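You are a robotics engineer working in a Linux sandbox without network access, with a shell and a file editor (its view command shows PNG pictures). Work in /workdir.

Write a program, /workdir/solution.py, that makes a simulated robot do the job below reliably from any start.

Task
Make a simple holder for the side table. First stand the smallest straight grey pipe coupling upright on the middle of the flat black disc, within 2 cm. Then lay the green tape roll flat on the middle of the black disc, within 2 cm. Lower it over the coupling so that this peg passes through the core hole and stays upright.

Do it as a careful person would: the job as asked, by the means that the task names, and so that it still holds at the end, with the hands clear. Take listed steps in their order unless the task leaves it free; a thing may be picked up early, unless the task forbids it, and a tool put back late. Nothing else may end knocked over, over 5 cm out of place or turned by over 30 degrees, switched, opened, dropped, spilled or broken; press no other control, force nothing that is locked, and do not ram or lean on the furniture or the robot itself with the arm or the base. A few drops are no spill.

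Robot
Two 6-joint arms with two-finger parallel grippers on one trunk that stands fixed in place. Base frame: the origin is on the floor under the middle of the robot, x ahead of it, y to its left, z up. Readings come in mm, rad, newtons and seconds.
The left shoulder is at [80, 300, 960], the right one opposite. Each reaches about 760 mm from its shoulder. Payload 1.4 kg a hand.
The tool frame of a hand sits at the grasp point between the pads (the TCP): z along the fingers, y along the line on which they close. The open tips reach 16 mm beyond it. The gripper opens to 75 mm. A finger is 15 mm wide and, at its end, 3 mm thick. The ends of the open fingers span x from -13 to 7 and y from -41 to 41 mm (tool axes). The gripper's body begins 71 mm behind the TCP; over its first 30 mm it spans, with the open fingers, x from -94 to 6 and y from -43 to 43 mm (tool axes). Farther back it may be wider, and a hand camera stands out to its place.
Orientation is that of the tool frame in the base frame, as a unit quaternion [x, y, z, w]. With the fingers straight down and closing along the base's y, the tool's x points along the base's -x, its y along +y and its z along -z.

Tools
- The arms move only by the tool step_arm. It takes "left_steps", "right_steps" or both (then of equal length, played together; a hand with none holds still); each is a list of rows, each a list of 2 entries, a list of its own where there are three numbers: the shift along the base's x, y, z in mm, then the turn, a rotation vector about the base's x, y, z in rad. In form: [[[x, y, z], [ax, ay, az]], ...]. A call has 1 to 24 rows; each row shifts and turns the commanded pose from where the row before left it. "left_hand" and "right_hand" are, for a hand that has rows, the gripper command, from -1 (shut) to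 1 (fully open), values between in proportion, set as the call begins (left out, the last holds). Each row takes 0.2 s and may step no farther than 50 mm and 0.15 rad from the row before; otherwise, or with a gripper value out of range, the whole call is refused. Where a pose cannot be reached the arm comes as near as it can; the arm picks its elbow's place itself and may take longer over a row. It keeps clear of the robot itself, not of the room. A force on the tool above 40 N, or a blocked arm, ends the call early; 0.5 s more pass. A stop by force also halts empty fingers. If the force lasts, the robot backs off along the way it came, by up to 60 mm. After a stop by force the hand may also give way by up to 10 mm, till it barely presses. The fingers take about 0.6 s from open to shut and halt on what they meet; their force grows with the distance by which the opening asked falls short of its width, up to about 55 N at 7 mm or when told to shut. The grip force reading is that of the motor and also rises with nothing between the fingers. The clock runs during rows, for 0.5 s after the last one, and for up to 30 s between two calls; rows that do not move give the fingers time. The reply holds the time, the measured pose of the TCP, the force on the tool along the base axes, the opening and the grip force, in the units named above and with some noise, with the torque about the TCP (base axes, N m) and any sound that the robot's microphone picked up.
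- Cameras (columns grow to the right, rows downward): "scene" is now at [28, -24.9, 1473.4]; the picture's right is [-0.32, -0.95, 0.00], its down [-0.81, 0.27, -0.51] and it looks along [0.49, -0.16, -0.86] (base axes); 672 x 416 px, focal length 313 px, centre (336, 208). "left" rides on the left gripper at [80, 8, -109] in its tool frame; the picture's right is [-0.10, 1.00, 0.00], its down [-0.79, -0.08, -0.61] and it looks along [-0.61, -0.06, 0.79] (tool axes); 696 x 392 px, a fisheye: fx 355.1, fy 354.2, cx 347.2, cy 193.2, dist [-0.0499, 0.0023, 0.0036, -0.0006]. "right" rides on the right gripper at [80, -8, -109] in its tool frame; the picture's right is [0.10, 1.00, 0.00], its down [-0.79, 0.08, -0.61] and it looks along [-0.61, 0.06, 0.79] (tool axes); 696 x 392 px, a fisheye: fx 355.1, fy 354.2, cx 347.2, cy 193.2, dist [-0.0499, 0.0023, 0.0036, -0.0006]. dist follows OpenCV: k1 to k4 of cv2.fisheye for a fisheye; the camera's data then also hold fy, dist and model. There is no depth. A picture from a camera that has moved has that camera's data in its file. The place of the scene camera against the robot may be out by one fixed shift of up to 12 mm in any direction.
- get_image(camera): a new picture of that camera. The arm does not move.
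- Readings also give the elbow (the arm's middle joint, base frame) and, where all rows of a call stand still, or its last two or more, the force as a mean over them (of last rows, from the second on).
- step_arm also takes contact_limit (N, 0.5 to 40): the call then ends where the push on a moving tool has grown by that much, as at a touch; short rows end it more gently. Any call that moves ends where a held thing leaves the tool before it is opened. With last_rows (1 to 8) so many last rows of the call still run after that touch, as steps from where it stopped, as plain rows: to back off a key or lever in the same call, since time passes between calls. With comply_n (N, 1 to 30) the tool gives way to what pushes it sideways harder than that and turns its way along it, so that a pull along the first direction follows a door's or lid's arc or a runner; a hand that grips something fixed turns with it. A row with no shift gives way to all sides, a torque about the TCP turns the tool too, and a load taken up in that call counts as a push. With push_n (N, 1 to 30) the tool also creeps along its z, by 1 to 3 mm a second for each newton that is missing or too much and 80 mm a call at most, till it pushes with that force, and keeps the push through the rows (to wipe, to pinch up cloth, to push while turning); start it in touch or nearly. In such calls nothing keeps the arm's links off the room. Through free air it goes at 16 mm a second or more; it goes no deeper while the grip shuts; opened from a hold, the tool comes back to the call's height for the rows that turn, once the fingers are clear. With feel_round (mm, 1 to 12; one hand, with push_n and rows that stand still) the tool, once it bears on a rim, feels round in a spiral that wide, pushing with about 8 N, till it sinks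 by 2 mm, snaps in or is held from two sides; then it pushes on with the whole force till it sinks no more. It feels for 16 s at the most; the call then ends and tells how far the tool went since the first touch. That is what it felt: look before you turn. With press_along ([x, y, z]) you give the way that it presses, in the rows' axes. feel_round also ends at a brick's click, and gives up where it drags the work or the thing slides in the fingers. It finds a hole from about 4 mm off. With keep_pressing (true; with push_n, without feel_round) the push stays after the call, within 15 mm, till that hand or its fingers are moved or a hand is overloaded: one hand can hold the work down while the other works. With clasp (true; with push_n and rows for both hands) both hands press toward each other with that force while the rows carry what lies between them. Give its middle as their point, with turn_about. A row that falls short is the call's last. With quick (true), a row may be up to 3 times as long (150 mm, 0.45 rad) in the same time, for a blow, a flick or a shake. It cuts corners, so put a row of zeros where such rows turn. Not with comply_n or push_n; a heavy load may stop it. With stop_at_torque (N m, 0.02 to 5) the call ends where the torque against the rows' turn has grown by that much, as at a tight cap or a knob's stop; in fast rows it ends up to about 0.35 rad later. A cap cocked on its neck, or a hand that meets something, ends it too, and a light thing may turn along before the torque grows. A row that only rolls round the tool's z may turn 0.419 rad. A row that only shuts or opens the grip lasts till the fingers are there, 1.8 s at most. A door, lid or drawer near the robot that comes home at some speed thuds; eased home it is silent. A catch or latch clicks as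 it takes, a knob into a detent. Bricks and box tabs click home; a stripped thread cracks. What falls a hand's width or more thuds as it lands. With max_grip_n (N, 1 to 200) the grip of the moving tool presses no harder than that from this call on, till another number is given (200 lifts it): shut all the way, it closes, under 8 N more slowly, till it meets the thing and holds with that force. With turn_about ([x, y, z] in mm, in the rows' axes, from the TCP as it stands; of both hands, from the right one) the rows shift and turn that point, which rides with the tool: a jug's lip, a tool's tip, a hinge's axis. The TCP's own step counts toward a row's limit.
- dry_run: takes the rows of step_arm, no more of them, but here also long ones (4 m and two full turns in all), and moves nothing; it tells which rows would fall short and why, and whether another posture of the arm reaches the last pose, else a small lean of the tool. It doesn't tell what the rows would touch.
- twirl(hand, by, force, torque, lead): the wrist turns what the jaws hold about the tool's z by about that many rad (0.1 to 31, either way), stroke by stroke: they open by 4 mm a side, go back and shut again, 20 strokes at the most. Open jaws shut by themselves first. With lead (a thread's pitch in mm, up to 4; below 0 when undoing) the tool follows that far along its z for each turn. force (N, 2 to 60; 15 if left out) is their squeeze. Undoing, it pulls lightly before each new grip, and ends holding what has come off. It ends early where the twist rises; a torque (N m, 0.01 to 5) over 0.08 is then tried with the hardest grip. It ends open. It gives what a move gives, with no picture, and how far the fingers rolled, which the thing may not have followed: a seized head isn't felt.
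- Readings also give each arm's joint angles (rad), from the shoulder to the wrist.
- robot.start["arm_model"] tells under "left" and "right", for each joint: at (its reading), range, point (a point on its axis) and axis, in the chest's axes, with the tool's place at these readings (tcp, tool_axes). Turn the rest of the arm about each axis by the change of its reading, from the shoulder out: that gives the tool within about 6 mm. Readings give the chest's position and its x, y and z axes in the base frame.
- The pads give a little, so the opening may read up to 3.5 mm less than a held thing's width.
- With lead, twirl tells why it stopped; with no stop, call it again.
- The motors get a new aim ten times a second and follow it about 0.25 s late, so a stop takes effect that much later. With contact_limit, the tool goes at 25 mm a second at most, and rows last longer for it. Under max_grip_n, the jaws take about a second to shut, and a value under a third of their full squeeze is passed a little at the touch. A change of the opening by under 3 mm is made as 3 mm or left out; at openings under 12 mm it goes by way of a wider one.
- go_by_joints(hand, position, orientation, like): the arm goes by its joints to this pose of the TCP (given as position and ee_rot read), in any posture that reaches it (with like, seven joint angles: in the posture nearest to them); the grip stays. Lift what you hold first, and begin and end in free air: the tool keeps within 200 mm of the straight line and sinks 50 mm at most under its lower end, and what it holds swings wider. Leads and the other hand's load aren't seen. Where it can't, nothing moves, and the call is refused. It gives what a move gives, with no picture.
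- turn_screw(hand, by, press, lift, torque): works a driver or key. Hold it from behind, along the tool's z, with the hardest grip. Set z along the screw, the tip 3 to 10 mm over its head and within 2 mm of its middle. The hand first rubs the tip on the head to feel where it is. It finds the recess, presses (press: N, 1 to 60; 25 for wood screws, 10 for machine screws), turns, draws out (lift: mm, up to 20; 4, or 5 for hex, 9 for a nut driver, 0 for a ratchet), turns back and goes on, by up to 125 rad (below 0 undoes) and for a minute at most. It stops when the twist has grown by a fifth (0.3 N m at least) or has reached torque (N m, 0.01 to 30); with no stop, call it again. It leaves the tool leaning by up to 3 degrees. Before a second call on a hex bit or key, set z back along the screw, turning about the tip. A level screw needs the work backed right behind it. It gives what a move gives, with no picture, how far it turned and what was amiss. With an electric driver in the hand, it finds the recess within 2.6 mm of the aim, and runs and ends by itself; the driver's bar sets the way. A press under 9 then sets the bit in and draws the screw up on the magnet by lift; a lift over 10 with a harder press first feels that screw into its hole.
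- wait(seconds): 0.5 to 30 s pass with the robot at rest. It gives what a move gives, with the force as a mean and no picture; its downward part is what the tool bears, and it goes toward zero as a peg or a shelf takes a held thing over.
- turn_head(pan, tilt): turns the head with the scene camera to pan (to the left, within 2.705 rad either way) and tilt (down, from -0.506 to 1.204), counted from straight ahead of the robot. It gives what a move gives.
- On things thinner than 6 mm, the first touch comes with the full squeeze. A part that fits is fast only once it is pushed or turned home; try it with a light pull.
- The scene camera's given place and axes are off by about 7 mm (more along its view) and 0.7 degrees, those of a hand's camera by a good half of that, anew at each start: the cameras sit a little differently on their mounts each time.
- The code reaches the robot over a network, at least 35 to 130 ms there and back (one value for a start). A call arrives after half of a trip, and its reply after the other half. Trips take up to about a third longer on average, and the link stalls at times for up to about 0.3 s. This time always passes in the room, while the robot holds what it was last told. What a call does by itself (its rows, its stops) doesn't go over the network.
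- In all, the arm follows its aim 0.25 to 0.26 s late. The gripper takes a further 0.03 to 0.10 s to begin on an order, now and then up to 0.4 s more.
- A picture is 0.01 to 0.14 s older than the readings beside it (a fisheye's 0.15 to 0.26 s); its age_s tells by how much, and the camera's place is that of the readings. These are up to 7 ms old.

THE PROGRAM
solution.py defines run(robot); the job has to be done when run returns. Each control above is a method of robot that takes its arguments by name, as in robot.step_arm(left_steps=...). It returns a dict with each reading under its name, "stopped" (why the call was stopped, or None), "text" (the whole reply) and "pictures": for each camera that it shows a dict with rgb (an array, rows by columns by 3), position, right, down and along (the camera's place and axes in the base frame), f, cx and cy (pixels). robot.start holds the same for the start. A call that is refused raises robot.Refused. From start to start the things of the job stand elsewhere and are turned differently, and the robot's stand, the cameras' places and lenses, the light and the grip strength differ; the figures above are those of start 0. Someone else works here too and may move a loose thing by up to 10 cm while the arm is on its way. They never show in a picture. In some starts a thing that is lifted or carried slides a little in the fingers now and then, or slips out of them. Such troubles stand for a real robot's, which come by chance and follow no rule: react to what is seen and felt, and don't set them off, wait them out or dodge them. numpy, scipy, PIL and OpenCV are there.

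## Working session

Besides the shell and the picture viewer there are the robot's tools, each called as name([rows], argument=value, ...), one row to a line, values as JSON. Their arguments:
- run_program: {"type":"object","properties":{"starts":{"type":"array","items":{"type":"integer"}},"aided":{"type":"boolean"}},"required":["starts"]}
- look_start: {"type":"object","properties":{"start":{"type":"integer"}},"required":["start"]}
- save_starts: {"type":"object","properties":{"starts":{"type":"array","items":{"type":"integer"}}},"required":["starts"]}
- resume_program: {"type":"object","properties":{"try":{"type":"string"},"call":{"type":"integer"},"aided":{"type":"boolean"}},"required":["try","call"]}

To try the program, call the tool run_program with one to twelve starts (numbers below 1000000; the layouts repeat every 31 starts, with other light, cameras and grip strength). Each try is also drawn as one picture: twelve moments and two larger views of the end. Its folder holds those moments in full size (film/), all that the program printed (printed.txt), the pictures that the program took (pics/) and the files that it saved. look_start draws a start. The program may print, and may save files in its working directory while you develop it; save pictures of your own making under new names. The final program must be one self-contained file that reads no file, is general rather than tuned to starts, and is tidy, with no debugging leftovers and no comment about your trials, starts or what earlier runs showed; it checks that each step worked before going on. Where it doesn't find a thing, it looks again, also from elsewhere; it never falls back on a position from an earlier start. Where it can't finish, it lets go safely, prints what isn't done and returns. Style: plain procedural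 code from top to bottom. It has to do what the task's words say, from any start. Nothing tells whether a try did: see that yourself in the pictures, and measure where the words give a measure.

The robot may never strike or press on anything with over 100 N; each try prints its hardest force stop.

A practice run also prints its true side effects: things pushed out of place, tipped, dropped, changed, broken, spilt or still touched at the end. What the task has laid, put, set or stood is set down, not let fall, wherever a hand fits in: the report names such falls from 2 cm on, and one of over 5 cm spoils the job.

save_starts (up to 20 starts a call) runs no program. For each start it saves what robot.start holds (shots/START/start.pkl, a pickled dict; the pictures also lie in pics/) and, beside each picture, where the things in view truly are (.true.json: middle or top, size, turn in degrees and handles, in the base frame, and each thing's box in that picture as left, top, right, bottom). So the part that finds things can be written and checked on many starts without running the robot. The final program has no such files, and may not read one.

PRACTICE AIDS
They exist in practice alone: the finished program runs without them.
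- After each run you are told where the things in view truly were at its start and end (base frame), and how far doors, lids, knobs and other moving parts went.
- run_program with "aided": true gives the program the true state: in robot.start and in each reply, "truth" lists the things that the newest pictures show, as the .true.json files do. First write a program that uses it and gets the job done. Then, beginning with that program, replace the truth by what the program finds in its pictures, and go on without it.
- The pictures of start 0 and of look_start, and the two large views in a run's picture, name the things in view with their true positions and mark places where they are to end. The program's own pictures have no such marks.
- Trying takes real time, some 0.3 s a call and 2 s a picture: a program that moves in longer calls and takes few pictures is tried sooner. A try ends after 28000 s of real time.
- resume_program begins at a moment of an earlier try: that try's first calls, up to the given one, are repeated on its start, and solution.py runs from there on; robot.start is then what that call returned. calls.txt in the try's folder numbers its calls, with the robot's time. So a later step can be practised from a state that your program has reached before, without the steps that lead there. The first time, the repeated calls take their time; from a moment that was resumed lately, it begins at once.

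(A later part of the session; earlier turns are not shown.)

```bash
cd /workdir/dev; ls; wc -l p*.py devlog.py; cat build.sh; cat p1_vision.py
```

```text
D.npy
V.npy
base.py
build.sh
bundle.py
crop.py
devlog.py
fb.py
fing.py
kin.py
mont.py
old1
p1_vision.py
p2_scene.py
p3_arms.py
p4_plan.py
p5_task.py
replay.py
show.py
t_col.py
t_edges.py
t_fz.py
t_lie.py
t_rel.py
t_scene.py
vis.py
  334 p1_vision.py
   94 p2_scene.py
  195 p3_arms.py
  167 p4_plan.py
  380 p5_task.py
   60 devlog.py
 1230 total
#!/bin/sh
cd /workdir/dev
cat p1_vision.py p2_scene.py p3_arms.py p4_plan.py p5_task.py > /workdir/solution.py
[ "$1" = final ] || cat devlog.py >> /workdir/solution.py
python3 -c "exec(open('/workdir/solution.py').read())"; wc -l /workdir/solution.py
"""Stand the small pipe coupling (the peg) on the black disc, then lower the green roll over it.

The head camera gives a rough map of the table. All close work goes by the hand cameras: the
known outlines of the things are fitted to the pictures, which also tells how the hand really
leans and how a thing sits in the fingers. Lengths are in mm, angles in rad.
"""
import cv2
import numpy as np
from scipy.ndimage import gaussian_filter1d, map_coordinates
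from scipy.spatial.transform import Rotation

UP = np.array([0.0, 0.0, 1.0])
DEG = np.pi / 180

# The things.
RADIUS = {"peg": 13.6, "fallen peg": 24.0, "roll": 30.8, "disc": 78.8}
HEIGHT = {"peg": 39.2, "fallen peg": 28.0, "roll": 19.0, "disc": 8.2}
PEG_BORE, ROLL_CORE = 9.5, 20.4
DISC_BLACK, DISC_FACE = 74.6, 6.0
TABLE_GUESS = 860.0
TABLE_TINT = np.array([1.07, 1.0, 0.915])

# The hands, in the tool frame. A finger's corners count y from its inner face outward.
FINGER = np.array([[-48.5, 2.3, -31.0], [-18.4, 0.2, 1.2], [-5.3, 0.2, 16.2], [4.8, 0.3, 16.6],
                   [6.2, 2.5, 15.8], [6.2, 7.3, -11.8], [5.9, 24.2, -51.4], [6.0, 24.8, -62.0]])

# Picture layers: each is high on the thing whose outline is sought in it.
LIGHT, DARK, GREEN, NOT_GREEN, BLUE = range(5)
LEAST_EDGE = np.array([3.5, 3.5, 1.5, 1.5, 1.3])
PEG_LIGHT, ROLL_LIGHT = 1.6, 3.0


class Setback(Exception):
    """A step did not work out, so the table has to be looked over afresh."""


# ---------------------------------------------------------------- geometry

def unit(vector):
    return vector / (np.linalg.norm(vector, axis=-1, keepdims=True) + 1e-12)


def rotation(vector):
    return Rotation.from_rotvec(vector).as_matrix()


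def turn_onto(a, b):
    """The shortest rotation vector that takes direction a to direction b."""
    return unit(np.cross(a, b)) * np.arctan2(np.linalg.norm(np.cross(a, b)), a @ b)


def flat(heading):
    return np.array([np.cos(heading), np.sin(heading), 0.0])


def apart(a, b):
    """Horizontal distance."""
    return np.hypot(a[0] - b[0], a[1] - b[1])


def grid(*spans):
    """All points of a grid given as (from, to, step) for each axis."""
    ticks = [np.arange(low, high + 1e-6, step) for low, high, step in spans]
    return np.stack(np.meshgrid(*ticks, indexing="ij"), -1).reshape(-1, len(spans))


def new_thing(kind, foot, heading=0.0):
    """A thing is placed by the middle of its underside and its axes. A fallen peg lies along its x."""
    return {"kind": kind, "foot": np.array(foot, float), "axes": rotation(heading * UP)}


def middle(thing):
    return thing["foot"] + thing["axes"][:, 2] * HEIGHT[thing["kind"]] / 2


def moved(thing, turn=np.eye(3), pivot=np.zeros(3), shift=np.zeros(3)):
    return dict(thing, foot=pivot + turn @ (thing["foot"] - pivot) + shift, axes=turn @ thing["axes"])


def as_peg(fallen, eye):
    """A fallen peg described as a peg, with the end that is nearer to the eye as its top."""
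    way = np.sign((eye - fallen["foot"]) @ fallen["axes"][:, 0]) or 1
    axes = fallen["axes"] @ rotation([0, way * 90 * DEG, 0])
    return {"kind": "peg", "foot": middle(fallen) - axes[:, 2] * HEIGHT["peg"] / 2, "axes": axes}


# ---------------------------------------------------------------- cameras

def camera_axes(picture):
    axes = np.array([picture["right"], picture["down"], picture["along"]], float).T
    return Rotation.from_matrix(axes).as_matrix()


def project(view, points):
    """Pixels at which points appear."""
    lens = view["lens"]
    x, y, z = np.moveaxis((points - view["place"]) @ view["axes"], -1, 0)
    if "dist" in lens:
        off = np.hypot(x, y) + 1e-9
        angle = np.arctan2(off, z)
        scale = angle * np.polyval([*lens["dist"][::-1], 1], np.minimum(angle, 1.5) ** 2) / off
    else:
        scale = 1 / np.maximum(z, 1e-3)
    return np.stack([lens["f"] * scale * x + lens["cx"],
                     lens.get("fy", lens["f"]) * scale * y + lens["cy"]], -1)


def new_view(picture, place, axes):
    hidden = np.ones(picture["rgb"].shape[:2], np.uint8)
    hidden[4:-4, 4:-4] = 0
    return {"lens": picture, "place": np.array(place, float), "axes": axes, "hidden": hidden}


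def colours_at(view, points):
    pixels = project(view, points)
    return np.stack([map_coordinates(plane, [pixels[..., 1], pixels[..., 0]], np.float32, order=1)
                     for plane in np.moveaxis(view["lens"]["rgb"], -1, 0)], -1)


def add_layers(view, cast):
    """Takes the colour cast out of the picture and splits it into the layers."""
    red, green, blue = np.moveaxis(view["lens"]["rgb"] * np.float32(cast.mean() / cast), -1, 0)
    light, greenness = (red + green + blue) / 3, green - (red + blue) / 2
    view["layers"], view["slopes"] = np.stack([light, -light, greenness, -greenness, blue - red]), {}
    view["blueness"] = cv2.GaussianBlur(blue - red, (0, 0), 1.5) / cv2.GaussianBlur(light + 4, (0, 0), 1.5)


def hide(view, points):
    """Marks what lies behind a convex body as out of sight."""
    hull = cv2.convexHull(np.clip(project(view, points), -3000, 3000).astype(np.int32))
    cv2.fillConvexPoly(view["hidden"], hull, 1)
    cv2.polylines(view["hidden"], [hull], True, 1, 5)


def pixel_index(view, pixels):
    rows, columns = view["hidden"].shape
    return (np.clip(pixels[..., 1] + 0.5, 0, rows - 1).astype(int),
            np.clip(pixels[..., 0] + 0.5, 0, columns - 1).astype(int))


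# ---------------------------------------------------------------- outlines

def arc(radius, height, angles, layer):
    """Points of a circle with their tangents, outward directions and layer."""
    out = np.stack([np.cos(angles), np.sin(angles), 0 * angles], 1)
    return radius * out + height * UP, np.cross(UP, out), out, np.full(len(angles), layer)


def line(start, end, count, out, layer):
    points = start + np.outer((np.arange(count) + 0.5) / count * 0.86 + 0.07, end - start)
    return points, np.tile(unit(end - start), (count, 1)), np.tile(out, (count, 1)), np.full(count, layer)


def hull(thing):
    circle = arc(RADIUS[thing["kind"]], 0, np.arange(24) * 15 * DEG, 0)[0]
    return thing["foot"] + np.vstack([circle, circle + HEIGHT[thing["kind"]] * UP]) @ thing["axes"].T


def finger_corners(side, opening):
    return (FINGER + [0, opening / 2, 0]) * [1, side, 1]


def finger_outline(opening):
    parts = []
    for side in (1, -1):
        corners = finger_corners(side, opening)
        outs = [[0, -side, 0]] * 3 + [[1, 0, 1]] + [[0, side, 0]] * 3
        parts += [line(a, b, count, out, DARK)
                  for a, b, count, out in zip(corners, corners[1:], (8, 8, 4, 2, 10, 10, 3), outs)]
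    return parts


def round_outline(kind, eye, sunk):
    """The edges of the disc, peg or roll that show from the eye, in the thing's own frame.

    Of a peg that is sunk in the roll, only the top shows, against the roll.
    """
    radius, height = RADIUS[kind], HEIGHT[kind]
    facing = np.arctan2(eye[1], eye[0])
    half = np.arccos(min(0.99, radius / (np.hypot(eye[0], eye[1]) + 1e-9)))
    spread = np.linspace(-0.9, 0.9, {"peg": 16, "roll": 24, "disc": 36}[kind])
    near, far = facing + half * spread, facing + np.pi + (np.pi - half) * spread
    if kind == "disc":
        return [arc(radius, height, far, LIGHT), arc(radius, 0, near[::2], LIGHT),
                arc(DISC_BLACK, height, near, DARK), arc(DISC_BLACK, DISC_FACE, far, DARK)]
    circle = np.linspace(0, 2 * np.pi, 16, endpoint=False)
    if sunk:
        return [arc(PEG_BORE, height, circle, DARK)] + [
            line(radius * out + (sunk + 1) * UP, radius * out + (sunk + 9) * UP, 8, out, BLUE)
            for out in (flat(facing - half), flat(facing + half))]
    if kind == "peg" and np.hypot(eye[0], eye[1]) < 1.5 * radius:
        return [arc(radius, height, np.arange(48) * 7.5 * DEG, BLUE), arc(PEG_BORE, height, circle, DARK)]
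    layer = BLUE if kind == "peg" else GREEN
    parts = []
    for level, out in ((0, -UP), (height, UP)):
        steep = (eye - level * UP) @ out > (0.1 * np.linalg.norm(eye) if kind == "roll" else 0)
        points, tangents, outs, layers = arc(radius, level, far if steep else near, layer)
        parts.append((points, tangents, outs + out, layers))
    for out in (flat(facing - half), flat(facing + half)):
        for low, high in ((0, 0.42), (0.58, 1)) if kind == "peg" else ((0, 1),):
            parts.append(line(radius * out + low * height * UP, radius * out + high * height * UP, 10, out, layer))
    if eye[2] - height > 0.2 * np.linalg.norm(eye):
        parts.append(arc(PEG_BORE, height, circle, DARK) if kind == "peg" else arc(ROLL_CORE, height, circle, NOT_GREEN))
    return parts


def outline(view, thing):
    """A thing's outline: points, their outward normals in the picture, and layers."""
    if thing["kind"] == "fallen peg":
        thing = as_peg(thing, view["place"])
    foot, axes = thing["foot"], thing["axes"]
    if thing["kind"] == "fingers":
        parts = finger_outline(thing["opening"])
    else:
        parts = round_outline(thing["kind"], (view["place"] - foot) @ axes, thing.get("sunk"))
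    points, tangents, outs, layers = (np.concatenate(column) for column in zip(*parts))
    points = foot + points @ axes.T
    pixels = project(view, points)
    normals = unit(project(view, points + 0.01 * tangents @ axes.T) - pixels)[:, ::-1] * [1, -1]
    outward = project(view, points + 0.01 * outs @ axes.T) - pixels
    return points, normals * np.sign((normals * outward).sum(1, keepdims=True)), layers


def edge_strength(layers, fall, light_fall):
    """Edges in units of the least that counts. Peg and roll may be lighter or darker than what is behind."""
    strength = fall / LEAST_EDGE[layers]
    light = np.where(layers == BLUE, 1 / PEG_LIGHT, ((layers == GREEN) & (strength > 0.5)) / ROLL_LIGHT)
    return np.where(light > 0, np.hypot(np.maximum(strength, 0), light * light_fall), strength)


def blue_share(view, thing):
    """How much of a peg's picture is bluish, and bluer than what is around it."""
    if "peg" not in thing["kind"] or "sunk" in thing:
        return 1.0
    points, _, layers = outline(view, thing)
    spokes = points[layers == BLUE] - middle(thing)
    inside, around = (view["blueness"][pixel_index(view, project(view, middle(thing) + scale * spokes))]
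                      for scale in (0.75, 1.4))
    return (inside > max(np.median(around), 0) + 0.02).mean()


def ranked(view, thing, shifts, blur):
    """The given shifts of a thing, first those at which its outline lies best on edges."""
    points, normals, layers = (column[::2] for column in outline(view, thing))
    if blur not in view["slopes"]:
        smooth = np.stack([cv2.GaussianBlur(layer, (0, 0), blur) for layer in view["layers"]])
        view["slopes"][blur] = np.gradient(smooth * blur, axis=(1, 2))
    down, across = view["slopes"][blur]
    scores = []
    for some in np.array_split(shifts, len(shifts) // 3000 + 1):
        rows, columns = pixel_index(view, project(view, points + some[:, None]))
        falls = [-across[layer, rows, columns] * normals[:, 0] - down[layer, rows, columns] * normals[:, 1]
                 for layer in (layers, LIGHT)]
        scores.append((np.tanh(edge_strength(layers, *falls) / 4) * (1 - view["hidden"][rows, columns])).mean(1))
    return shifts[np.argsort(-np.concatenate(scores))]


def find_edges(view, thing, reach):
    """Looks for edges within reach of the outline.

    Gives the points where one was found, how their pixels go along the normal as they move,
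    how far off the edges are, and how many points were in sight.
    """
    points, normals, layers = outline(view, thing)
    pixels = project(view, points)
    in_sight = view["hidden"][pixel_index(view, pixels)] == 0
    steps = np.arange(-reach - 3, reach + 3.01, 0.25)
    beside = normals[:, ::-1] * [1, -1]
    spots = (pixels[:, None, None] + steps[None, :, None, None] * normals[:, None, None]
             + np.array([-1, 0, 1])[None, None, :, None] * beside[:, None, None])
    falls = []
    for layer in (layers[:, None, None], LIGHT):
        index = [np.broadcast_to(layer, spots.shape[:3]), spots[..., 1], spots[..., 0]]
        profile = map_coordinates(view["layers"], index, order=1, mode="nearest").mean(2)
        falls.append(-4 * gaussian_filter1d(profile, 3.0, axis=1, order=1)[:, 11:-11])
    fall = edge_strength(layers[:, None], *falls)
    peak = np.clip(fall.argmax(1), 1, fall.shape[1] - 2)
    before, top, after = (fall[np.arange(len(peak)), peak + k] for k in (-1, 0, 1))
    offsets = steps[11 + peak] + 0.125 * (before - after) / np.minimum(before - 2 * top + after, -1e-6)
    found = in_sight & (top > 1) & (top >= before) & (top >= after)
    slopes = np.stack([((project(view, points + 0.01 * axis) - pixels) * normals).sum(1) * 100
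                       for axis in np.eye(3)], 1)
    return points[found], slopes[found], offsets[found], in_sight.sum()


def fit(view, thing, pivot, tilt, height, sideways=30.0, yaw=0.5, reaches=(8, 6, 4, 3, 2, 2)):
    """Shifts a thing, and turns it about the pivot, until its outline lies on the picture's edges.

    tilt, height, sideways and yaw say how far off its given place may be. It comes back
    with "hits", the number of outline points that lie on an edge, and "share", their share.
    """
    prior = 1 / np.array([tilt, tilt, yaw, sideways, sideways, height]) ** 2
    total = np.zeros(6)
    for reach in reaches:
        points, slopes, offsets, _ = find_edges(view, thing, reach)
        slopes, change = np.hstack([np.cross(points - pivot, slopes), slopes]), np.zeros(6)
        for scale in (reach, reach / 2, reach / 4, reach / 5):
            weighted = slopes.T / (1 + ((offsets - slopes @ change) / scale) ** 2)
            change = np.linalg.solve(weighted @ slopes + np.diag(prior), weighted @ offsets - prior * total)
        total += change
        thing = moved(thing, rotation(change[:3]), pivot, change[3:])
    _, _, offsets, in_sight = find_edges(view, thing, 2)
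    hits = (abs(offsets) < 0.9).sum() * blue_share(view, thing)
    return dict(thing, hits=hits, share=hits / max(in_sight, 1))


def best_fit(view, thing, spread, rise, tilt, yaw):
    """Fits a thing from its given place and the likeliest others within spread (sideways) and rise."""
    sight = middle(thing) - view["place"]
    pitch, across = np.linalg.norm(sight) / 100, unit(np.cross(sight, UP))
    frame = np.array([across, unit(np.cross(across, sight)), unit(sight)])
    upward, onward = abs(frame[1:]) @ [spread, spread, rise]
    shifts = grid((-spread, spread, pitch), (-upward, upward, pitch), (-onward, onward, 3 * pitch)) @ frame
    shifts = shifts[(np.hypot(*shifts[:, :2].T) <= spread) & (abs(shifts[:, 2]) <= rise + 1.5 * pitch)]
    shifts[:, 2] = np.clip(shifts[:, 2], -rise, rise)
    shifts, guesses = ranked(view, thing, shifts, blur=2.5), [thing]
    while len(shifts) and len(guesses) < 5:
        guesses.append(moved(thing, shift=shifts[0]))
        shifts = shifts[np.linalg.norm((shifts - shifts[0]) @ frame.T * [1, 1, 0.4], axis=1) > 2 * pitch]
    for _ in range(2):
        guesses = [fit(view, guess, middle(guess), tilt, max(rise, 0.5), yaw=yaw) for guess in guesses]
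        for guess in guesses:
            if apart(guess["foot"], thing["foot"]) > spread + 15 or abs((guess["foot"] - thing["foot"])[2]) > rise + 8:
                guess.update(hits=0, share=0)
        guesses = sorted(guesses, key=lambda guess: -guess["hits"])[:2]
    return guesses[0]


def seek(view, thing, spread, rise, tilt=1 * DEG, yaw=1 * DEG, least=0.55):
    """Gives the thing where the view shows it, or None."""
    thing = best_fit(view, thing, spread, rise, tilt, yaw)
    return thing if thing["share"] > least and thing["hits"] >= 18 else None
```

```bash
cd /workdir/dev; cat p2_scene.py p3_arms.py
```

```text
# ---------------------------------------------------------------- the head camera

MAP_X, MAP_Y, MAP_STEP = (350, 950), (-700, 700), 4.0
HEAD_POSES = ((0.0, 0.95), (0.3, 0.85), (-0.3, 0.85))


def map_points(height):
    points = grid((*MAP_X, MAP_STEP), (*MAP_Y, MAP_STEP), (height, height, 1))
    return points.reshape(-1, int((MAP_Y[1] - MAP_Y[0]) / MAP_STEP) + 1, 3)


def tint(colours):
    """Blueness and greenness, whatever the brightness."""
    red, green, blue = np.moveaxis(np.log(cv2.GaussianBlur(colours, (0, 0), 0.8) + 4), -1, 0)
    return np.stack([blue - red, green - (red + blue) / 2], -1)


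def blobs(mask):
    count, labels = cv2.connectedComponents(mask.astype(np.uint8))
    return [labels == i for i in range(1, count)]


def grown(mask, distance):
    return cv2.distanceTransform((~mask).astype(np.uint8), cv2.DIST_L2, 5) * MAP_STEP <= distance


def without_specks(mask, cells):
    return cv2.morphologyEx(mask.astype(np.uint8), cv2.MORPH_OPEN, np.ones((cells, cells))) > 0


def read_scene(picture):
    """Maps the table from a picture of the head camera; gives None if the disc isn't in it.

    The map holds the disc, the peg and roll where they were found, the table's front "edge",
    and as "clutter" the outlines of all else, in rows of x, y, radius and height.
    """
    view = new_view(picture, picture["position"], camera_axes(picture))
    wood = np.median(colours_at(view, grid((560, 800, 10), (-400, 300, 10), (TABLE_GUESS, TABLE_GUESS, 1))), 0)
    add_layers(view, wood / TABLE_TINT)
    disc = new_thing("disc", [650, 0, TABLE_GUESS])
    disc["foot"] += ranked(view, disc, grid((-200, 220, 4), (-480, 480, 4), (0, 0, 1)), blur=1.0)[0]
    disc = fit(view, disc, disc["foot"], tilt=0.1 * DEG, height=8, reaches=(3, 3, 2, 2, 2))
    if disc["share"] < 0.4 or disc["hits"] < 40:
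        return None
    top = disc["foot"][2]
    table = {"disc": new_thing("disc", disc["foot"])}

    points = map_points(top)
    wood_tint = tint(np.float32([[wood]]))[0, 0]
    bare = without_specks((abs(tint(colours_at(view, points)) - wood_tint) < [0.09, 0.06]).all(-1), 5)
    table["edge"] = points[np.argmax(bare.mean(1) > 0.3), 0, 0] + 20
    on_table = points[..., 0] > table["edge"]
    on_disc = np.linalg.norm(points - disc["foot"], axis=-1) < RADIUS["disc"] + 12

    # The roll is a green patch and the peg a bluish one, each with free table around it.
    for kind, level, area in (("roll", 5.0, 2700), ("peg", 16.0, 900)):
        blueness, greenness = np.moveaxis(tint(colours_at(view, map_points(top + level))) - wood_tint, -1, 0)
        mask = greenness > 0.25 if kind == "roll" else (blueness > np.where(on_disc, 0.31, 0.24)) & (greenness < 0.1)
        best = 0.3
        for blob in blobs(mask & on_table):
            size = blob.sum() * MAP_STEP ** 2 / area
            if 0.2 < size < 3:
                around = grown(blob, 36) & ~grown(blob, 16) & on_table
                score = (bare | on_disc)[around].mean() * min(size, 1 / size) ** 0.5
                if score > best:
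                    best, table[kind] = score, new_thing(kind, points[blob].mean(0))

    for kind in table.keys() & RADIUS.keys():
        hide(view, hull(table[kind]))
    known = grown(view["hidden"][pixel_index(view, project(view, points))] > 0, 10)
    table["clutter"] = np.zeros((0, 4))
    for blob in blobs(without_specks(~bare & on_table & ~known, 4)):
        rim = points[blob & grown(~blob, MAP_STEP)][::3]
        height = 120 if blob.sum() * MAP_STEP ** 2 > 100 ** 2 else 25
        table["clutter"] = np.vstack([table["clutter"], rim * [1, 1, 0] @ np.eye(3, 4) + [0, 0, 2, height]])
    return table


def survey(robot, first):
    """Maps the table, turning the head on to its other poses while something is missing."""
    best = None
    for turn in range(first, first + len(HEAD_POSES)):
        pan, tilt = HEAD_POSES[turn % len(HEAD_POSES)]
        robot.turn_head(pan=pan, tilt=tilt)
        table = read_scene(robot.get_image(camera="scene")["pictures"]["scene"])
        if table and (best is None or len(table) > len(best)):
            best = table
        if best and "roll" in best and ("peg" in best or apart(best["roll"]["foot"], best["disc"]["foot"]) < 40):
            break
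    if best is None:
        raise Setback("the black disc isn't in sight")
    return best


# ---------------------------------------------------------------- the arms

SHOULDER, SHOULDER_OFFSET = np.array([60.0, 300.0, 960.0]), 20.0
WRIST, WRIST_LINK, FULL_STRETCH = np.array([-44.0, 0.0, -166.4]), 74.0, 516.0
TCP, GRIP_POINT = np.zeros(3), np.array([3.0, 0.0, 9.0])
FULL_OPENING = 75.0


def tool_axes(heading, tilt):
    """Fingers that point along the heading, tilted up from straight down, and close level."""
    angles = np.stack(np.broadcast_arrays(heading, -tilt), -1)
    return Rotation.from_euler("ZY", angles).as_matrix() * [-1, 1, -1]


def turn_between(axes, wanted):
    return Rotation.from_matrix(wanted @ axes.T).as_rotvec()


def bearing(hand, point):
    return np.arctan2(point[1] - hand["shoulder"][1], point[0] - hand["shoulder"][0])


def slack(hand, position, axes):
    """How much farther the arm could stretch than it has to for this pose."""
    axes = axes @ hand["lean"].T
    wrist = position + axes @ WRIST - hand["shoulder"]
    out, fingers = unit(wrist * [1, 1, 0]), axes[..., 2]
    link = unit(out * (fingers * out).sum(-1, keepdims=True) + fingers * UP)
    return FULL_STRETCH - np.linalg.norm(wrist - WRIST_LINK * link - SHOULDER_OFFSET * out, axis=-1)


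def take_readings(hand, reply):
    side = hand["side"]
    hand["at"] = np.array(reply[side + "_position"], float)
    hand["axes"] = Rotation.from_quat(reply[side + "_ee_rot"]).as_matrix() @ hand["lean"]
    hand["opening"], hand["borne"] = reply[side + "_grip_width"], reply[side + "_contact_force"][2]


def place_of(hand, spot):
    """Where a spot, given in the tool frame, now is."""
    return hand["at"] + hand["axes"] @ spot


def backward(axes):
    return -unit(axes[:, 2] * [1, 1, 0])


def step(hand, shift=np.zeros(3), turn=np.zeros(3), rest=1, **options):
    """Moves a hand in one call."""
    count = int(np.clip(np.ceil(max(np.linalg.norm(shift) / 25, np.linalg.norm(turn) / 0.1)), 1, 22))
    rows = [[(shift / count).tolist(), (turn / count).tolist()]] * count + [[[0, 0, 0], [0, 0, 0]]] * rest
    try:
        reply = hand["robot"].step_arm(**{hand["side"] + "_steps": rows}, **options)
    except hand["robot"].Refused as refusal:
        raise Setback(f"a move of the {hand['side']} hand was refused: {refusal}")
    take_readings(hand, reply)
    if reply["stopped"]:
        raise Setback(f"the {hand['side']} hand was stopped: {reply['stopped']}")


def set_opening(hand, opening, **options):
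    step(hand, rest=5, **{hand["side"] + "_hand": 2 * opening / FULL_OPENING - 1}, **options)


def way_to(hand, spot, target, axes):
    """The shift and turn that take a spot of the hand to the target.

    Where the arm is too short for that, the fingers are raised toward the level.
    """
    across = unit(np.cross(axes[:, 2], UP))
    for extra in np.arange(0, 12.1, 0.5):
        raised = rotation(extra * DEG * across) @ axes
        if slack(hand, target - raised @ spot, raised) > max(14 - 3 * extra, 5):
            break
    else:
        raise Setback(f"the {hand['side']} hand can't reach far enough")
    turn = turn_between(hand["axes"], raised)
    if np.linalg.norm(turn) < 1.5 * DEG and slack(hand, target - hand["axes"] @ spot, hand["axes"]) > 4:
        return target - place_of(hand, spot), np.zeros(3)
    return target - raised @ spot - hand["at"], turn


def move_to(hand, spot, target, axes, near=5.0):
    """The soft joints stop short, so the move is repeated until the readings agree."""
    for attempt in range(5):
        shift, turn = way_to(hand, spot, target, axes)
        if np.linalg.norm(shift) < near and np.linalg.norm(turn) < 2.5 * DEG:
            return
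        if attempt >= 3 and np.linalg.norm(shift) > 25:
            raise Setback(f"the {hand['side']} hand doesn't get to its place")
        step(hand, shift if attempt < 2 else 0.7 * shift, turn)


def line_up(hand, spot, target):
    """Brings a spot of the hand straight over the target, and up to it if it has sunk below."""
    for _ in range(6):
        miss = target - place_of(hand, spot)
        if apart(miss, TCP) < 1:
            return
        step(hand, 0.7 * np.array([*miss[:2], max(miss[2], 0)]))


def lower(hand, spot, target):
    """Lowers a spot of the hand to just over the target in small steps, or until the hand is borne.

    push is how far the command has run ahead of the hand; the joints' friction takes up some of it.
    """
    push, miss = 0.0, target - place_of(hand, spot)
    while miss[2] < -2.5 and push < (5 if hand["borne"] > 5 else 10 if miss[2] > -5 else 24):
        steer = 0.6 if push < 7 and miss[2] < -5 else 0
        step(hand, np.array([*np.clip(steer * miss[:2], -2, 2), -3]), rest=0)
        before, miss = miss, target - place_of(hand, spot)
        sunk = miss[2] - before[2]
        push = max(push + 3 - sunk - 0.5 * max(sunk, 0), 0)
    if push > 11:
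        step(hand, (push - 8) * UP)


# ---------------------------------------------------------------- the hand cameras

def new_hand(robot, side):
    """A hand's state. Its "lean" turns the read tool axes into the true ones, "top" is the
    table's height by its readings, and its camera's "mount" and its "load" are in the tool frame.
    "blind" lists the places and tool axes at which its camera lost sight of a thing.
    """
    hand = {"robot": robot, "side": side, "shoulder": SHOULDER * [1, 1 if side == "left" else -1, 1],
            "lean": np.eye(3), "top": TABLE_GUESS, "mount": None, "fingers_seen": 0, "load": None, "blind": []}
    take_readings(hand, robot.start)
    return hand


def take_picture(hand):
    """A picture of the hand's camera, taken again if the arm crept meanwhile."""
    for _ in range(3):
        before = hand["at"]
        picture = hand["robot"].get_image(camera=hand["side"])["pictures"][hand["side"]]
        take_readings(hand, hand["robot"].wait(seconds=0.5))
        if np.linalg.norm(hand["at"] - before) < 0.8:
            break
    return picture


def measure_mount(hand, picture):
    """Finds from the open fingers where the camera really sits, and its colour cast."""
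    read_axes = hand["axes"] @ hand["lean"].T
    view = new_view(picture, (picture["position"] - hand["at"]) @ read_axes, read_axes.T @ camera_axes(picture))
    add_layers(view, np.ones(3))
    fingers = dict(new_thing("fingers", TCP), opening=hand["opening"])
    fingers["foot"] += ranked(view, fingers, grid(*[(-13.5, 13.5, 1.5)] * 3), blur=2.5)[0]
    fingers = fit(view, fingers, view["place"], tilt=0.1 * DEG, height=2, sideways=2, yaw=0.1 * DEG)
    if fingers["hits"] > max(hand["fingers_seen"], 30):
        hand["fingers_seen"] = fingers["hits"]
        hand["mount"] = (view["place"] - fingers["foot"]) @ fingers["axes"], fingers["axes"].T @ view["axes"]
        faces = grid((-10, 0, 1), (-1, 1, 2), (-30, -10, 1)) * [1, hand["opening"] / 2 + 2, 1]
        hand["cast"] = colours_at(view, fingers["foot"] + faces).mean(0)
    if hand["mount"] is None:
        raise Setback(f"the {hand['side']} camera doesn't show the fingers")


def from_tool(hand, thing):
    return moved(thing, hand["axes"], shift=hand["at"])


def to_tool(hand, thing):
    return moved(moved(thing, shift=-hand["at"]), hand["axes"].T)


def look(hand, picture=None):
    """A view from the hand. It also measures anew how the load sits in the fingers."""
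    place, axes = hand["mount"]
    view = new_view(picture or take_picture(hand), hand["at"] + hand["axes"] @ place, hand["axes"] @ axes)
    add_layers(view, hand["cast"])
    if hand["load"]:
        load = seek(view, from_tool(hand, hand["load"]), 14, 14, tilt=6 * DEG, least=0.45)
        if load is None:
            raise Setback(f"the {hand['load']['kind']} isn't seen in the fingers")
        hand["load"] = to_tool(hand, load)
        hide(view, hull(load))
    for side in (1, -1):
        hide(view, hand["at"] + finger_corners(side, hand["opening"]) @ hand["axes"].T)
    return view


def find_disc(hand, view, disc, spread, tilt):
    """Finds the disc. As it lies level, it also tells how the hand really leans."""
    found = seek(view, disc, spread, min(spread, 30), tilt, least=0.4)
    if found is None:
        return None
    righting = rotation(turn_onto(found["axes"][:, 2], UP))
    hand["lean"] = hand["lean"] @ hand["axes"].T @ righting @ hand["axes"]
    hand["axes"] = righting @ hand["axes"]
    view["place"], view["axes"] = hand["at"] + righting @ (view["place"] - hand["at"]), righting @ view["axes"]
    return moved(found, righting, hand["at"])
```

```bash
cd /workdir/dev; cat p4_plan.py devlog.py
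```

```text
# ---------------------------------------------------------------- planning

TILTS, SWINGS = np.arange(26, 63, 2) * DEG, np.arange(-40, 41, 10) * DEG
RIGHTING_TILT, RIGHTING_SWINGS = 54 * DEG, np.array([-108, 108]) * DEG
OPEN_FOR = {"peg": 52.0, "fallen peg": 62.0, "roll": FULL_OPENING}
CAMERA_BALL = [80.0, 0.0, -111.0, 14.0]
LINE_OF_SIGHT = [[57.0, 0.0, -70.0, 0.0], [35.0, 0.0, -30.0, 0.0]]
WAY_ROUND = 5.0
NO_PLAN = {"cost": np.inf}


def grip_height(kind, tilt):
    """A hand held nearly level grips higher up, to keep its camera off the table."""
    return np.interp(tilt, [48 * DEG, 56 * DEG], {"peg": [25, 27], "fallen peg": [15, 16], "roll": [12, 15.5]}[kind])


def hand_balls(opening):
    """Balls in the tool frame (x, y, z, radius) that cover a hand."""
    half = opening / 2
    finger = [[0, half + 1, 10, 7], [-6, half + 4, -12, 12], [-8, half + 12, -50, 14],
              [-25, 30, -90, 32], [-75, 25, -90, 26]]
    return np.vstack([finger, np.array(finger) * [1, -1, 1, 1], [[*WRIST, 40]], [CAMERA_BALL]])


def is_on_disc(table, thing):
    return thing is not table["disc"] and apart(thing["foot"], table["disc"]["foot"]) < DISC_BLACK


def foot_for(hand, table, thing):
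    """Where a thing's foot is by this hand's readings."""
    return np.array([*thing["foot"][:2], hand["top"] + DISC_FACE * is_on_disc(table, thing)])


def obstacles(table, but):
    """All but the named things, as upright cylinders in rows of x, y, radius and height."""
    things = [table[name] for name in ("disc", "peg", "roll") if name in table and name not in but]
    known = [[*thing["foot"][:2], RADIUS[thing["kind"]], HEIGHT[thing["kind"]] + DISC_FACE * is_on_disc(table, thing)]
             for thing in things]
    return np.vstack([table["clutter"], *known, [0, 0, 0, 0]])


def room(hand, things, at, axes, balls):
    """For each pose of the hand, the least gap between its balls and the obstacles."""
    centres = at[:, None] + np.einsum("nij,bj->nbi", axes, balls[:, :3])
    things = things[np.argsort(np.hypot(*(things[:, :2] - at.mean(0)[:2]).T) - things[:, 2])[:150]]
    beside = np.linalg.norm(centres[:, :, None, :2] - things[:, :2], axis=-1) - things[:, 2]
    above = centres[:, :, None, 2] - hand["top"] - things[:, 3]
    return (np.maximum(beside, 1.5 * above - 0.5 * balls[:, 3:]) - balls[:, 3:]).min((1, 2))


def stances(hand, table, kind, foot, lift, tilts=TILTS, swings=SWINGS):
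    """For each tilt, the cost of the best way to hold a thing at foot, and the tool axes for it.

    A swing is a heading counted from the bearing. The hand has to reach lift higher as well.
    """
    all_tilts, all_swings = (values.ravel() for values in np.meshgrid(tilts, swings, indexing="ij"))
    axes = tool_axes(bearing(hand, foot) + all_swings, all_tilts)
    at = foot + np.outer(grip_height(kind, all_tilts), UP) - axes @ GRIP_POINT
    spare = slack(hand, at + lift * UP, axes)
    but = [kind.split()[-1]]
    but += ["disc"] * int(apart(foot, table["disc"]["foot"]) < RADIUS["disc"]) + ["peg"] * int(lift > HEIGHT["peg"])
    gap = room(hand, obstacles(table, but), at, axes, np.vstack([hand_balls(OPEN_FOR[kind]), LINE_OF_SIGHT]))
    camera = at + axes @ CAMERA_BALL[:3]
    camera_gap = np.maximum(camera[:, 2] - hand["top"], (table["edge"] - camera[:, 0]) / 2) - CAMERA_BALL[3]
    costs = ((all_swings / (20 * DEG)).clip(-2.5, 2.5) ** 2 + (np.maximum(35 - spare, 0) / 14) ** 2
             + (np.maximum(25 - gap, 0) / 8) ** 2 + (np.maximum(8 - camera_gap, 0) / 4) ** 2)
    for place, blind_axes in hand["blind"]:
        costs += 8 * (apart(place, foot) < 20) * (axes[:, :, 2] @ blind_axes[:, 2] > np.cos(12 * DEG))
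    costs[(spare < (7 if lift < HEIGHT["peg"] else -12)) | (np.cos(all_swings) < -0.35)] = np.inf
    best = costs.reshape(len(tilts), -1).argmin(1) + len(swings) * np.arange(len(tilts))
    return costs[best], axes[best]


def cheapest(plans):
    return min(plans, key=lambda plan: plan["cost"], default=NO_PLAN)


def join(hand, job, tilts, pick, place, goal, extra=0.0):
    """The cheapest plan from the stances for picking a thing and for placing it at the goal."""
    costs = pick[0] + place[0] + ((tilts - 38 * DEG) / (15 * DEG)) ** 2 + extra
    i = costs.argmin()
    return {"hand": hand, "job": job, "cost": costs[i], "tilt": tilts[i], "goal": goal,
            "pick_axes": pick[1][i], "place_axes": place[1][i]}


def plan_to_disc(hands, table, thing):
    """The best plan for taking the peg or the roll to its place on the disc.

    The hand keeps its tilt all the way, so that the thing stays upright. On a far disc the peg
    is stood a little short of the middle, toward the hand that will bring the roll.
    """
    kind, plans = thing["kind"], []
    for hand in hands:
        if kind == "roll":
            job, goal, lift = "thread", foot_for(hand, table, table["peg"]), HEIGHT["peg"] + 12
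        else:
            centre = foot_for(hand, table, table["disc"]) + DISC_FACE * UP
            shoulder = min((other["shoulder"] for other in hands), key=lambda point: apart(point, centre))
            short = np.interp(apart(shoulder, centre), [665, 712], [0, 12])
            job, goal, lift = "stand", centre + short * unit((shoulder - centre) * [1, 1, 0]), 12
        pick = stances(hand, table, kind, foot_for(hand, table, thing), 0)
        plans.append(join(hand, job, TILTS, pick, stances(hand, table, kind, goal, lift), goal))
    return cheapest(plans)


def free_spots(table, name, depths):
    """Places at the given depths from the table's front edge that have room all round."""
    things = obstacles(table, [name])
    spots = grid(depths, (-350, 350, 50), (0, 0, 1)) + [table["edge"], 0, 0]
    gaps = (np.linalg.norm(spots[:, None, :2] - things[:, :2], axis=-1) - things[:, 2]).min(1)
    return spots[gaps > RADIUS[name] + 30]


def plan_to_table(hands, table, kind, onward):
    """The best plan for moving a thing to a free spot; with onward, to one that suits the way on."""
    picks = [stances(hand, table, kind, foot_for(hand, table, table[kind]), 0) for hand in hands]
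    plans = []
    for spot in free_spots(table, kind, (55, 135, 40)):
        extra = plan_to_disc(hands, table, new_thing(kind, spot))["cost"] if onward else 0
        for hand, pick in zip(hands, picks):
            goal = spot + hand["top"] * UP
            plans.append(join(hand, "shift", TILTS, pick, stances(hand, table, kind, goal, 12), goal, extra))
    return cheapest(plans)


def plan_righting(hands, table):
    """The best plan for a fallen peg.

    Gripped across from one end, it comes upright when the hand tilts back by a quarter turn,
    which the arm can do only sideways and close by. Otherwise it is first laid to suit that grip.
    """
    peg, kind, tilts, plans = table["peg"], "fallen peg", np.array([RIGHTING_TILT]), []
    along = np.arctan2(peg["axes"][1, 0], peg["axes"][0, 0])
    for hand in hands:
        foot, stands = foot_for(hand, table, peg), []
        for goal in free_spots(table, "peg", (35, 75, 20)) + hand["top"] * UP:
            cost, axes = stances(hand, table, "peg", goal, 20, tilts - 90 * DEG, RIGHTING_SWINGS)
            stands.append((cost + (table["edge"] + 75 - goal[0]) / 20, axes, goal))
        ahead = min([stand[0][0] for stand in stands] + [50]) + 2 * WAY_ROUND
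        for quarter in range(4):
            swing = (along + quarter * 90 * DEG - bearing(hand, foot) + np.pi) % (2 * np.pi) - np.pi
            pick = stances(hand, table, kind, foot, 0, swings=[swing])
            for goal in free_spots(table, "peg", (75, 115, 40)) + hand["top"] * UP:
                place = stances(hand, table, kind, goal, 12, swings=np.array([-65, 65] if quarter % 2 else [0]) * DEG)
                plans.append(join(hand, "shift", TILTS, pick, place, goal, ahead + apart(goal, foot) / 200))
            if quarter % 2 == 0:
                pick = stances(hand, table, kind, foot, 0, tilts, [swing])
                plans += [join(hand, "right", tilts, pick, stand, stand[2]) for stand in stands]
    return cheapest(plans)


def choose_plan(hands, table, name, aside):
    """Takes a thing aside or to the disc; to the disc by way of a free spot where that is much easier."""
    if table[name]["kind"] == "fallen peg":
        plan = plan_righting(hands, table)
    elif aside:
        plan = plan_to_table(hands, table, name, onward=False)
    else:
        plan = plan_to_disc(hands, table, table[name])
        if plan["cost"] > 2 * WAY_ROUND:
            other = plan_to_table(hands, table, name, onward=True)
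            plan = other if other["cost"] + WAY_ROUND < plan["cost"] else plan
    if not np.isfinite(plan["cost"]):
        raise Setback(f"no hand can move the {name} as needed")
    return plan




# ---- development logging (not part of the final program)
import pickle as _pk, time as _tm
np.set_printoptions(suppress=True, linewidth=200, precision=1)
_LOG = []; _S = {"n": 0, "truth": {}, "calls": 0}; _TXT = []; _print = print
def _say(*a): _TXT.append(" ".join(str(x) for x in a))
def print(*a): _say(*a); _print("[%d]" % _S["calls"], *a)
_NAMES = {"pipe coupling": "peg", "reactor disc": "disc", "insulating tape": "roll"}
class _Robot:
    def __init__(self, r): self._r = r; self.start = r.start; self.Refused = r.Refused
    def __getattr__(self, name):
        f = getattr(self._r, name)
        def call(**k):
            r = f(**k); _S["calls"] += 1
            if name == "get_image":
                _S["truth"] = {_NAMES[t["name"]]: t for t in r.get("truth", []) if t["name"] in _NAMES and max(t["size"]) != 56}
                _S["n"] += 1
            if name == "step_arm":
                side = "left" if "left_steps" in k else "right"
                rows = np.array(k[side + "_steps"]).sum(0)
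                extra = [l for l in r["text"].split("\n") if "reach" in l or "sound" in l or "hear" in l or "clear" in l]
                _say("   ", _S["calls"], "t%.0f" % r["time"], side[0], "cmd", rows[0], np.degrees(rows[1]) if rows[1].any() else "", "at", r[side + "_position"], "F", np.round(r[side + "_contact_force"]), "g", r[side + "_grip_width"], r["stopped"] or "", *extra)
            _LOG.append((name, k, {a: b for a, b in r.items() if a != "pictures"}))
            return r
        return call
_VIEWS = []
_best_fit = best_fit
def best_fit(view, thing, spread, rise, tilt, yaw):
    t = _best_fit(view, thing, spread, rise, tilt, yaw); tr = _S["truth"].get(t["kind"].split()[-1])
    if t["kind"] != "fallen peg" or t["share"] > 0.6 or yaw < 5 * DEG:
        _say("  pic", _S["n"], t["kind"], "foot", t["foot"], "moved", t["foot"] - thing["foot"], "lean", np.degrees(turn_onto(UP, t["axes"][:, 2]))[:2], "share %.2f %.0f" % (t["share"], t["hits"]), *(["yaw %.0f" % np.degrees(np.arctan2(*t["axes"][1::-1, 0]))] if t["kind"] == "fallen peg" else []),
          *(["err", middle(t) - tr["centre"], "tilt", tr["tilt"]] if tr else []))
        if not _VIEWS or _VIEWS[-1][0] != _S["n"]: _VIEWS.append((_S["n"], []))
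        _VIEWS[-1][1].append({"view": {k: (v.copy() if k == "hidden" else v) for k, v in view.items() if k not in ("layers", "slopes", "blueness")}, "thing": thing, "args": (spread, rise, tilt, yaw), "found": t, "ok": t["share"] > .55, "truth": tr, "cast": _S.get("cast")})
    return t
def _trace(name, show):
    f = globals()[name]
    def g(*a, **k):
        r = f(*a, **k); show(r, *a); return r
    globals()[name] = g
def _before(name):
    f = globals()[name]
    def g(*a, **k):
        _say(name, "call", _S["calls"]); return f(*a, **k)
    globals()[name] = g
_trace("add_layers", lambda r, v, c: _S.update(cast=c))
_trace("read_scene", lambda r, *a: _say("scene", r and {k: (v["foot"] if k in RADIUS else float(v) if k == "edge" else len(v)) for k, v in r.items()}))
_trace("choose_plan", lambda r, hs, t, n, a: print("PLAN", r["hand"]["side"], r["job"], t[n]["kind"], "cost %.1f" % r["cost"], "tilt %.0f" % (r["tilt"] / DEG), t[n]["foot"][:2].round(), "->", r["goal"][:2].round()))
_trace("inspect_disc", lambda r, hs, h, t: _say("inspected", h["side"], "lean", np.degrees(Rotation.from_matrix(h["lean"]).as_rotvec()), "top %.1f" % h["top"], "mount", h["mount"][0], h["fingers_seen"]))
_trace("look", lambda r, h, *a: h["load"] and _say("  load in tool", h["load"]["foot"], h["load"]["axes"][:, 2] * 100, "slack %.0f" % slack(h, h["at"], h["axes"]), "tilt %.1f" % (np.arccos(-h["axes"][2, 2]) / DEG)))
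for _n in ("pick_up", "carry", "lower", "let_go", "line_up", "recover"): _before(_n)
_run = run
def run(robot):
    t = _tm.process_time()
    try: _run(_Robot(robot))
    finally:
        print("cpu %.0f" % (_tm.process_time() - t), "pics", _S["n"])
        open("dev.txt", "w").write("\n".join(_TXT) + "\n")
        _pk.dump({"log": _LOG, "seeks": _VIEWS}, open("log.pkl", "wb"))
```

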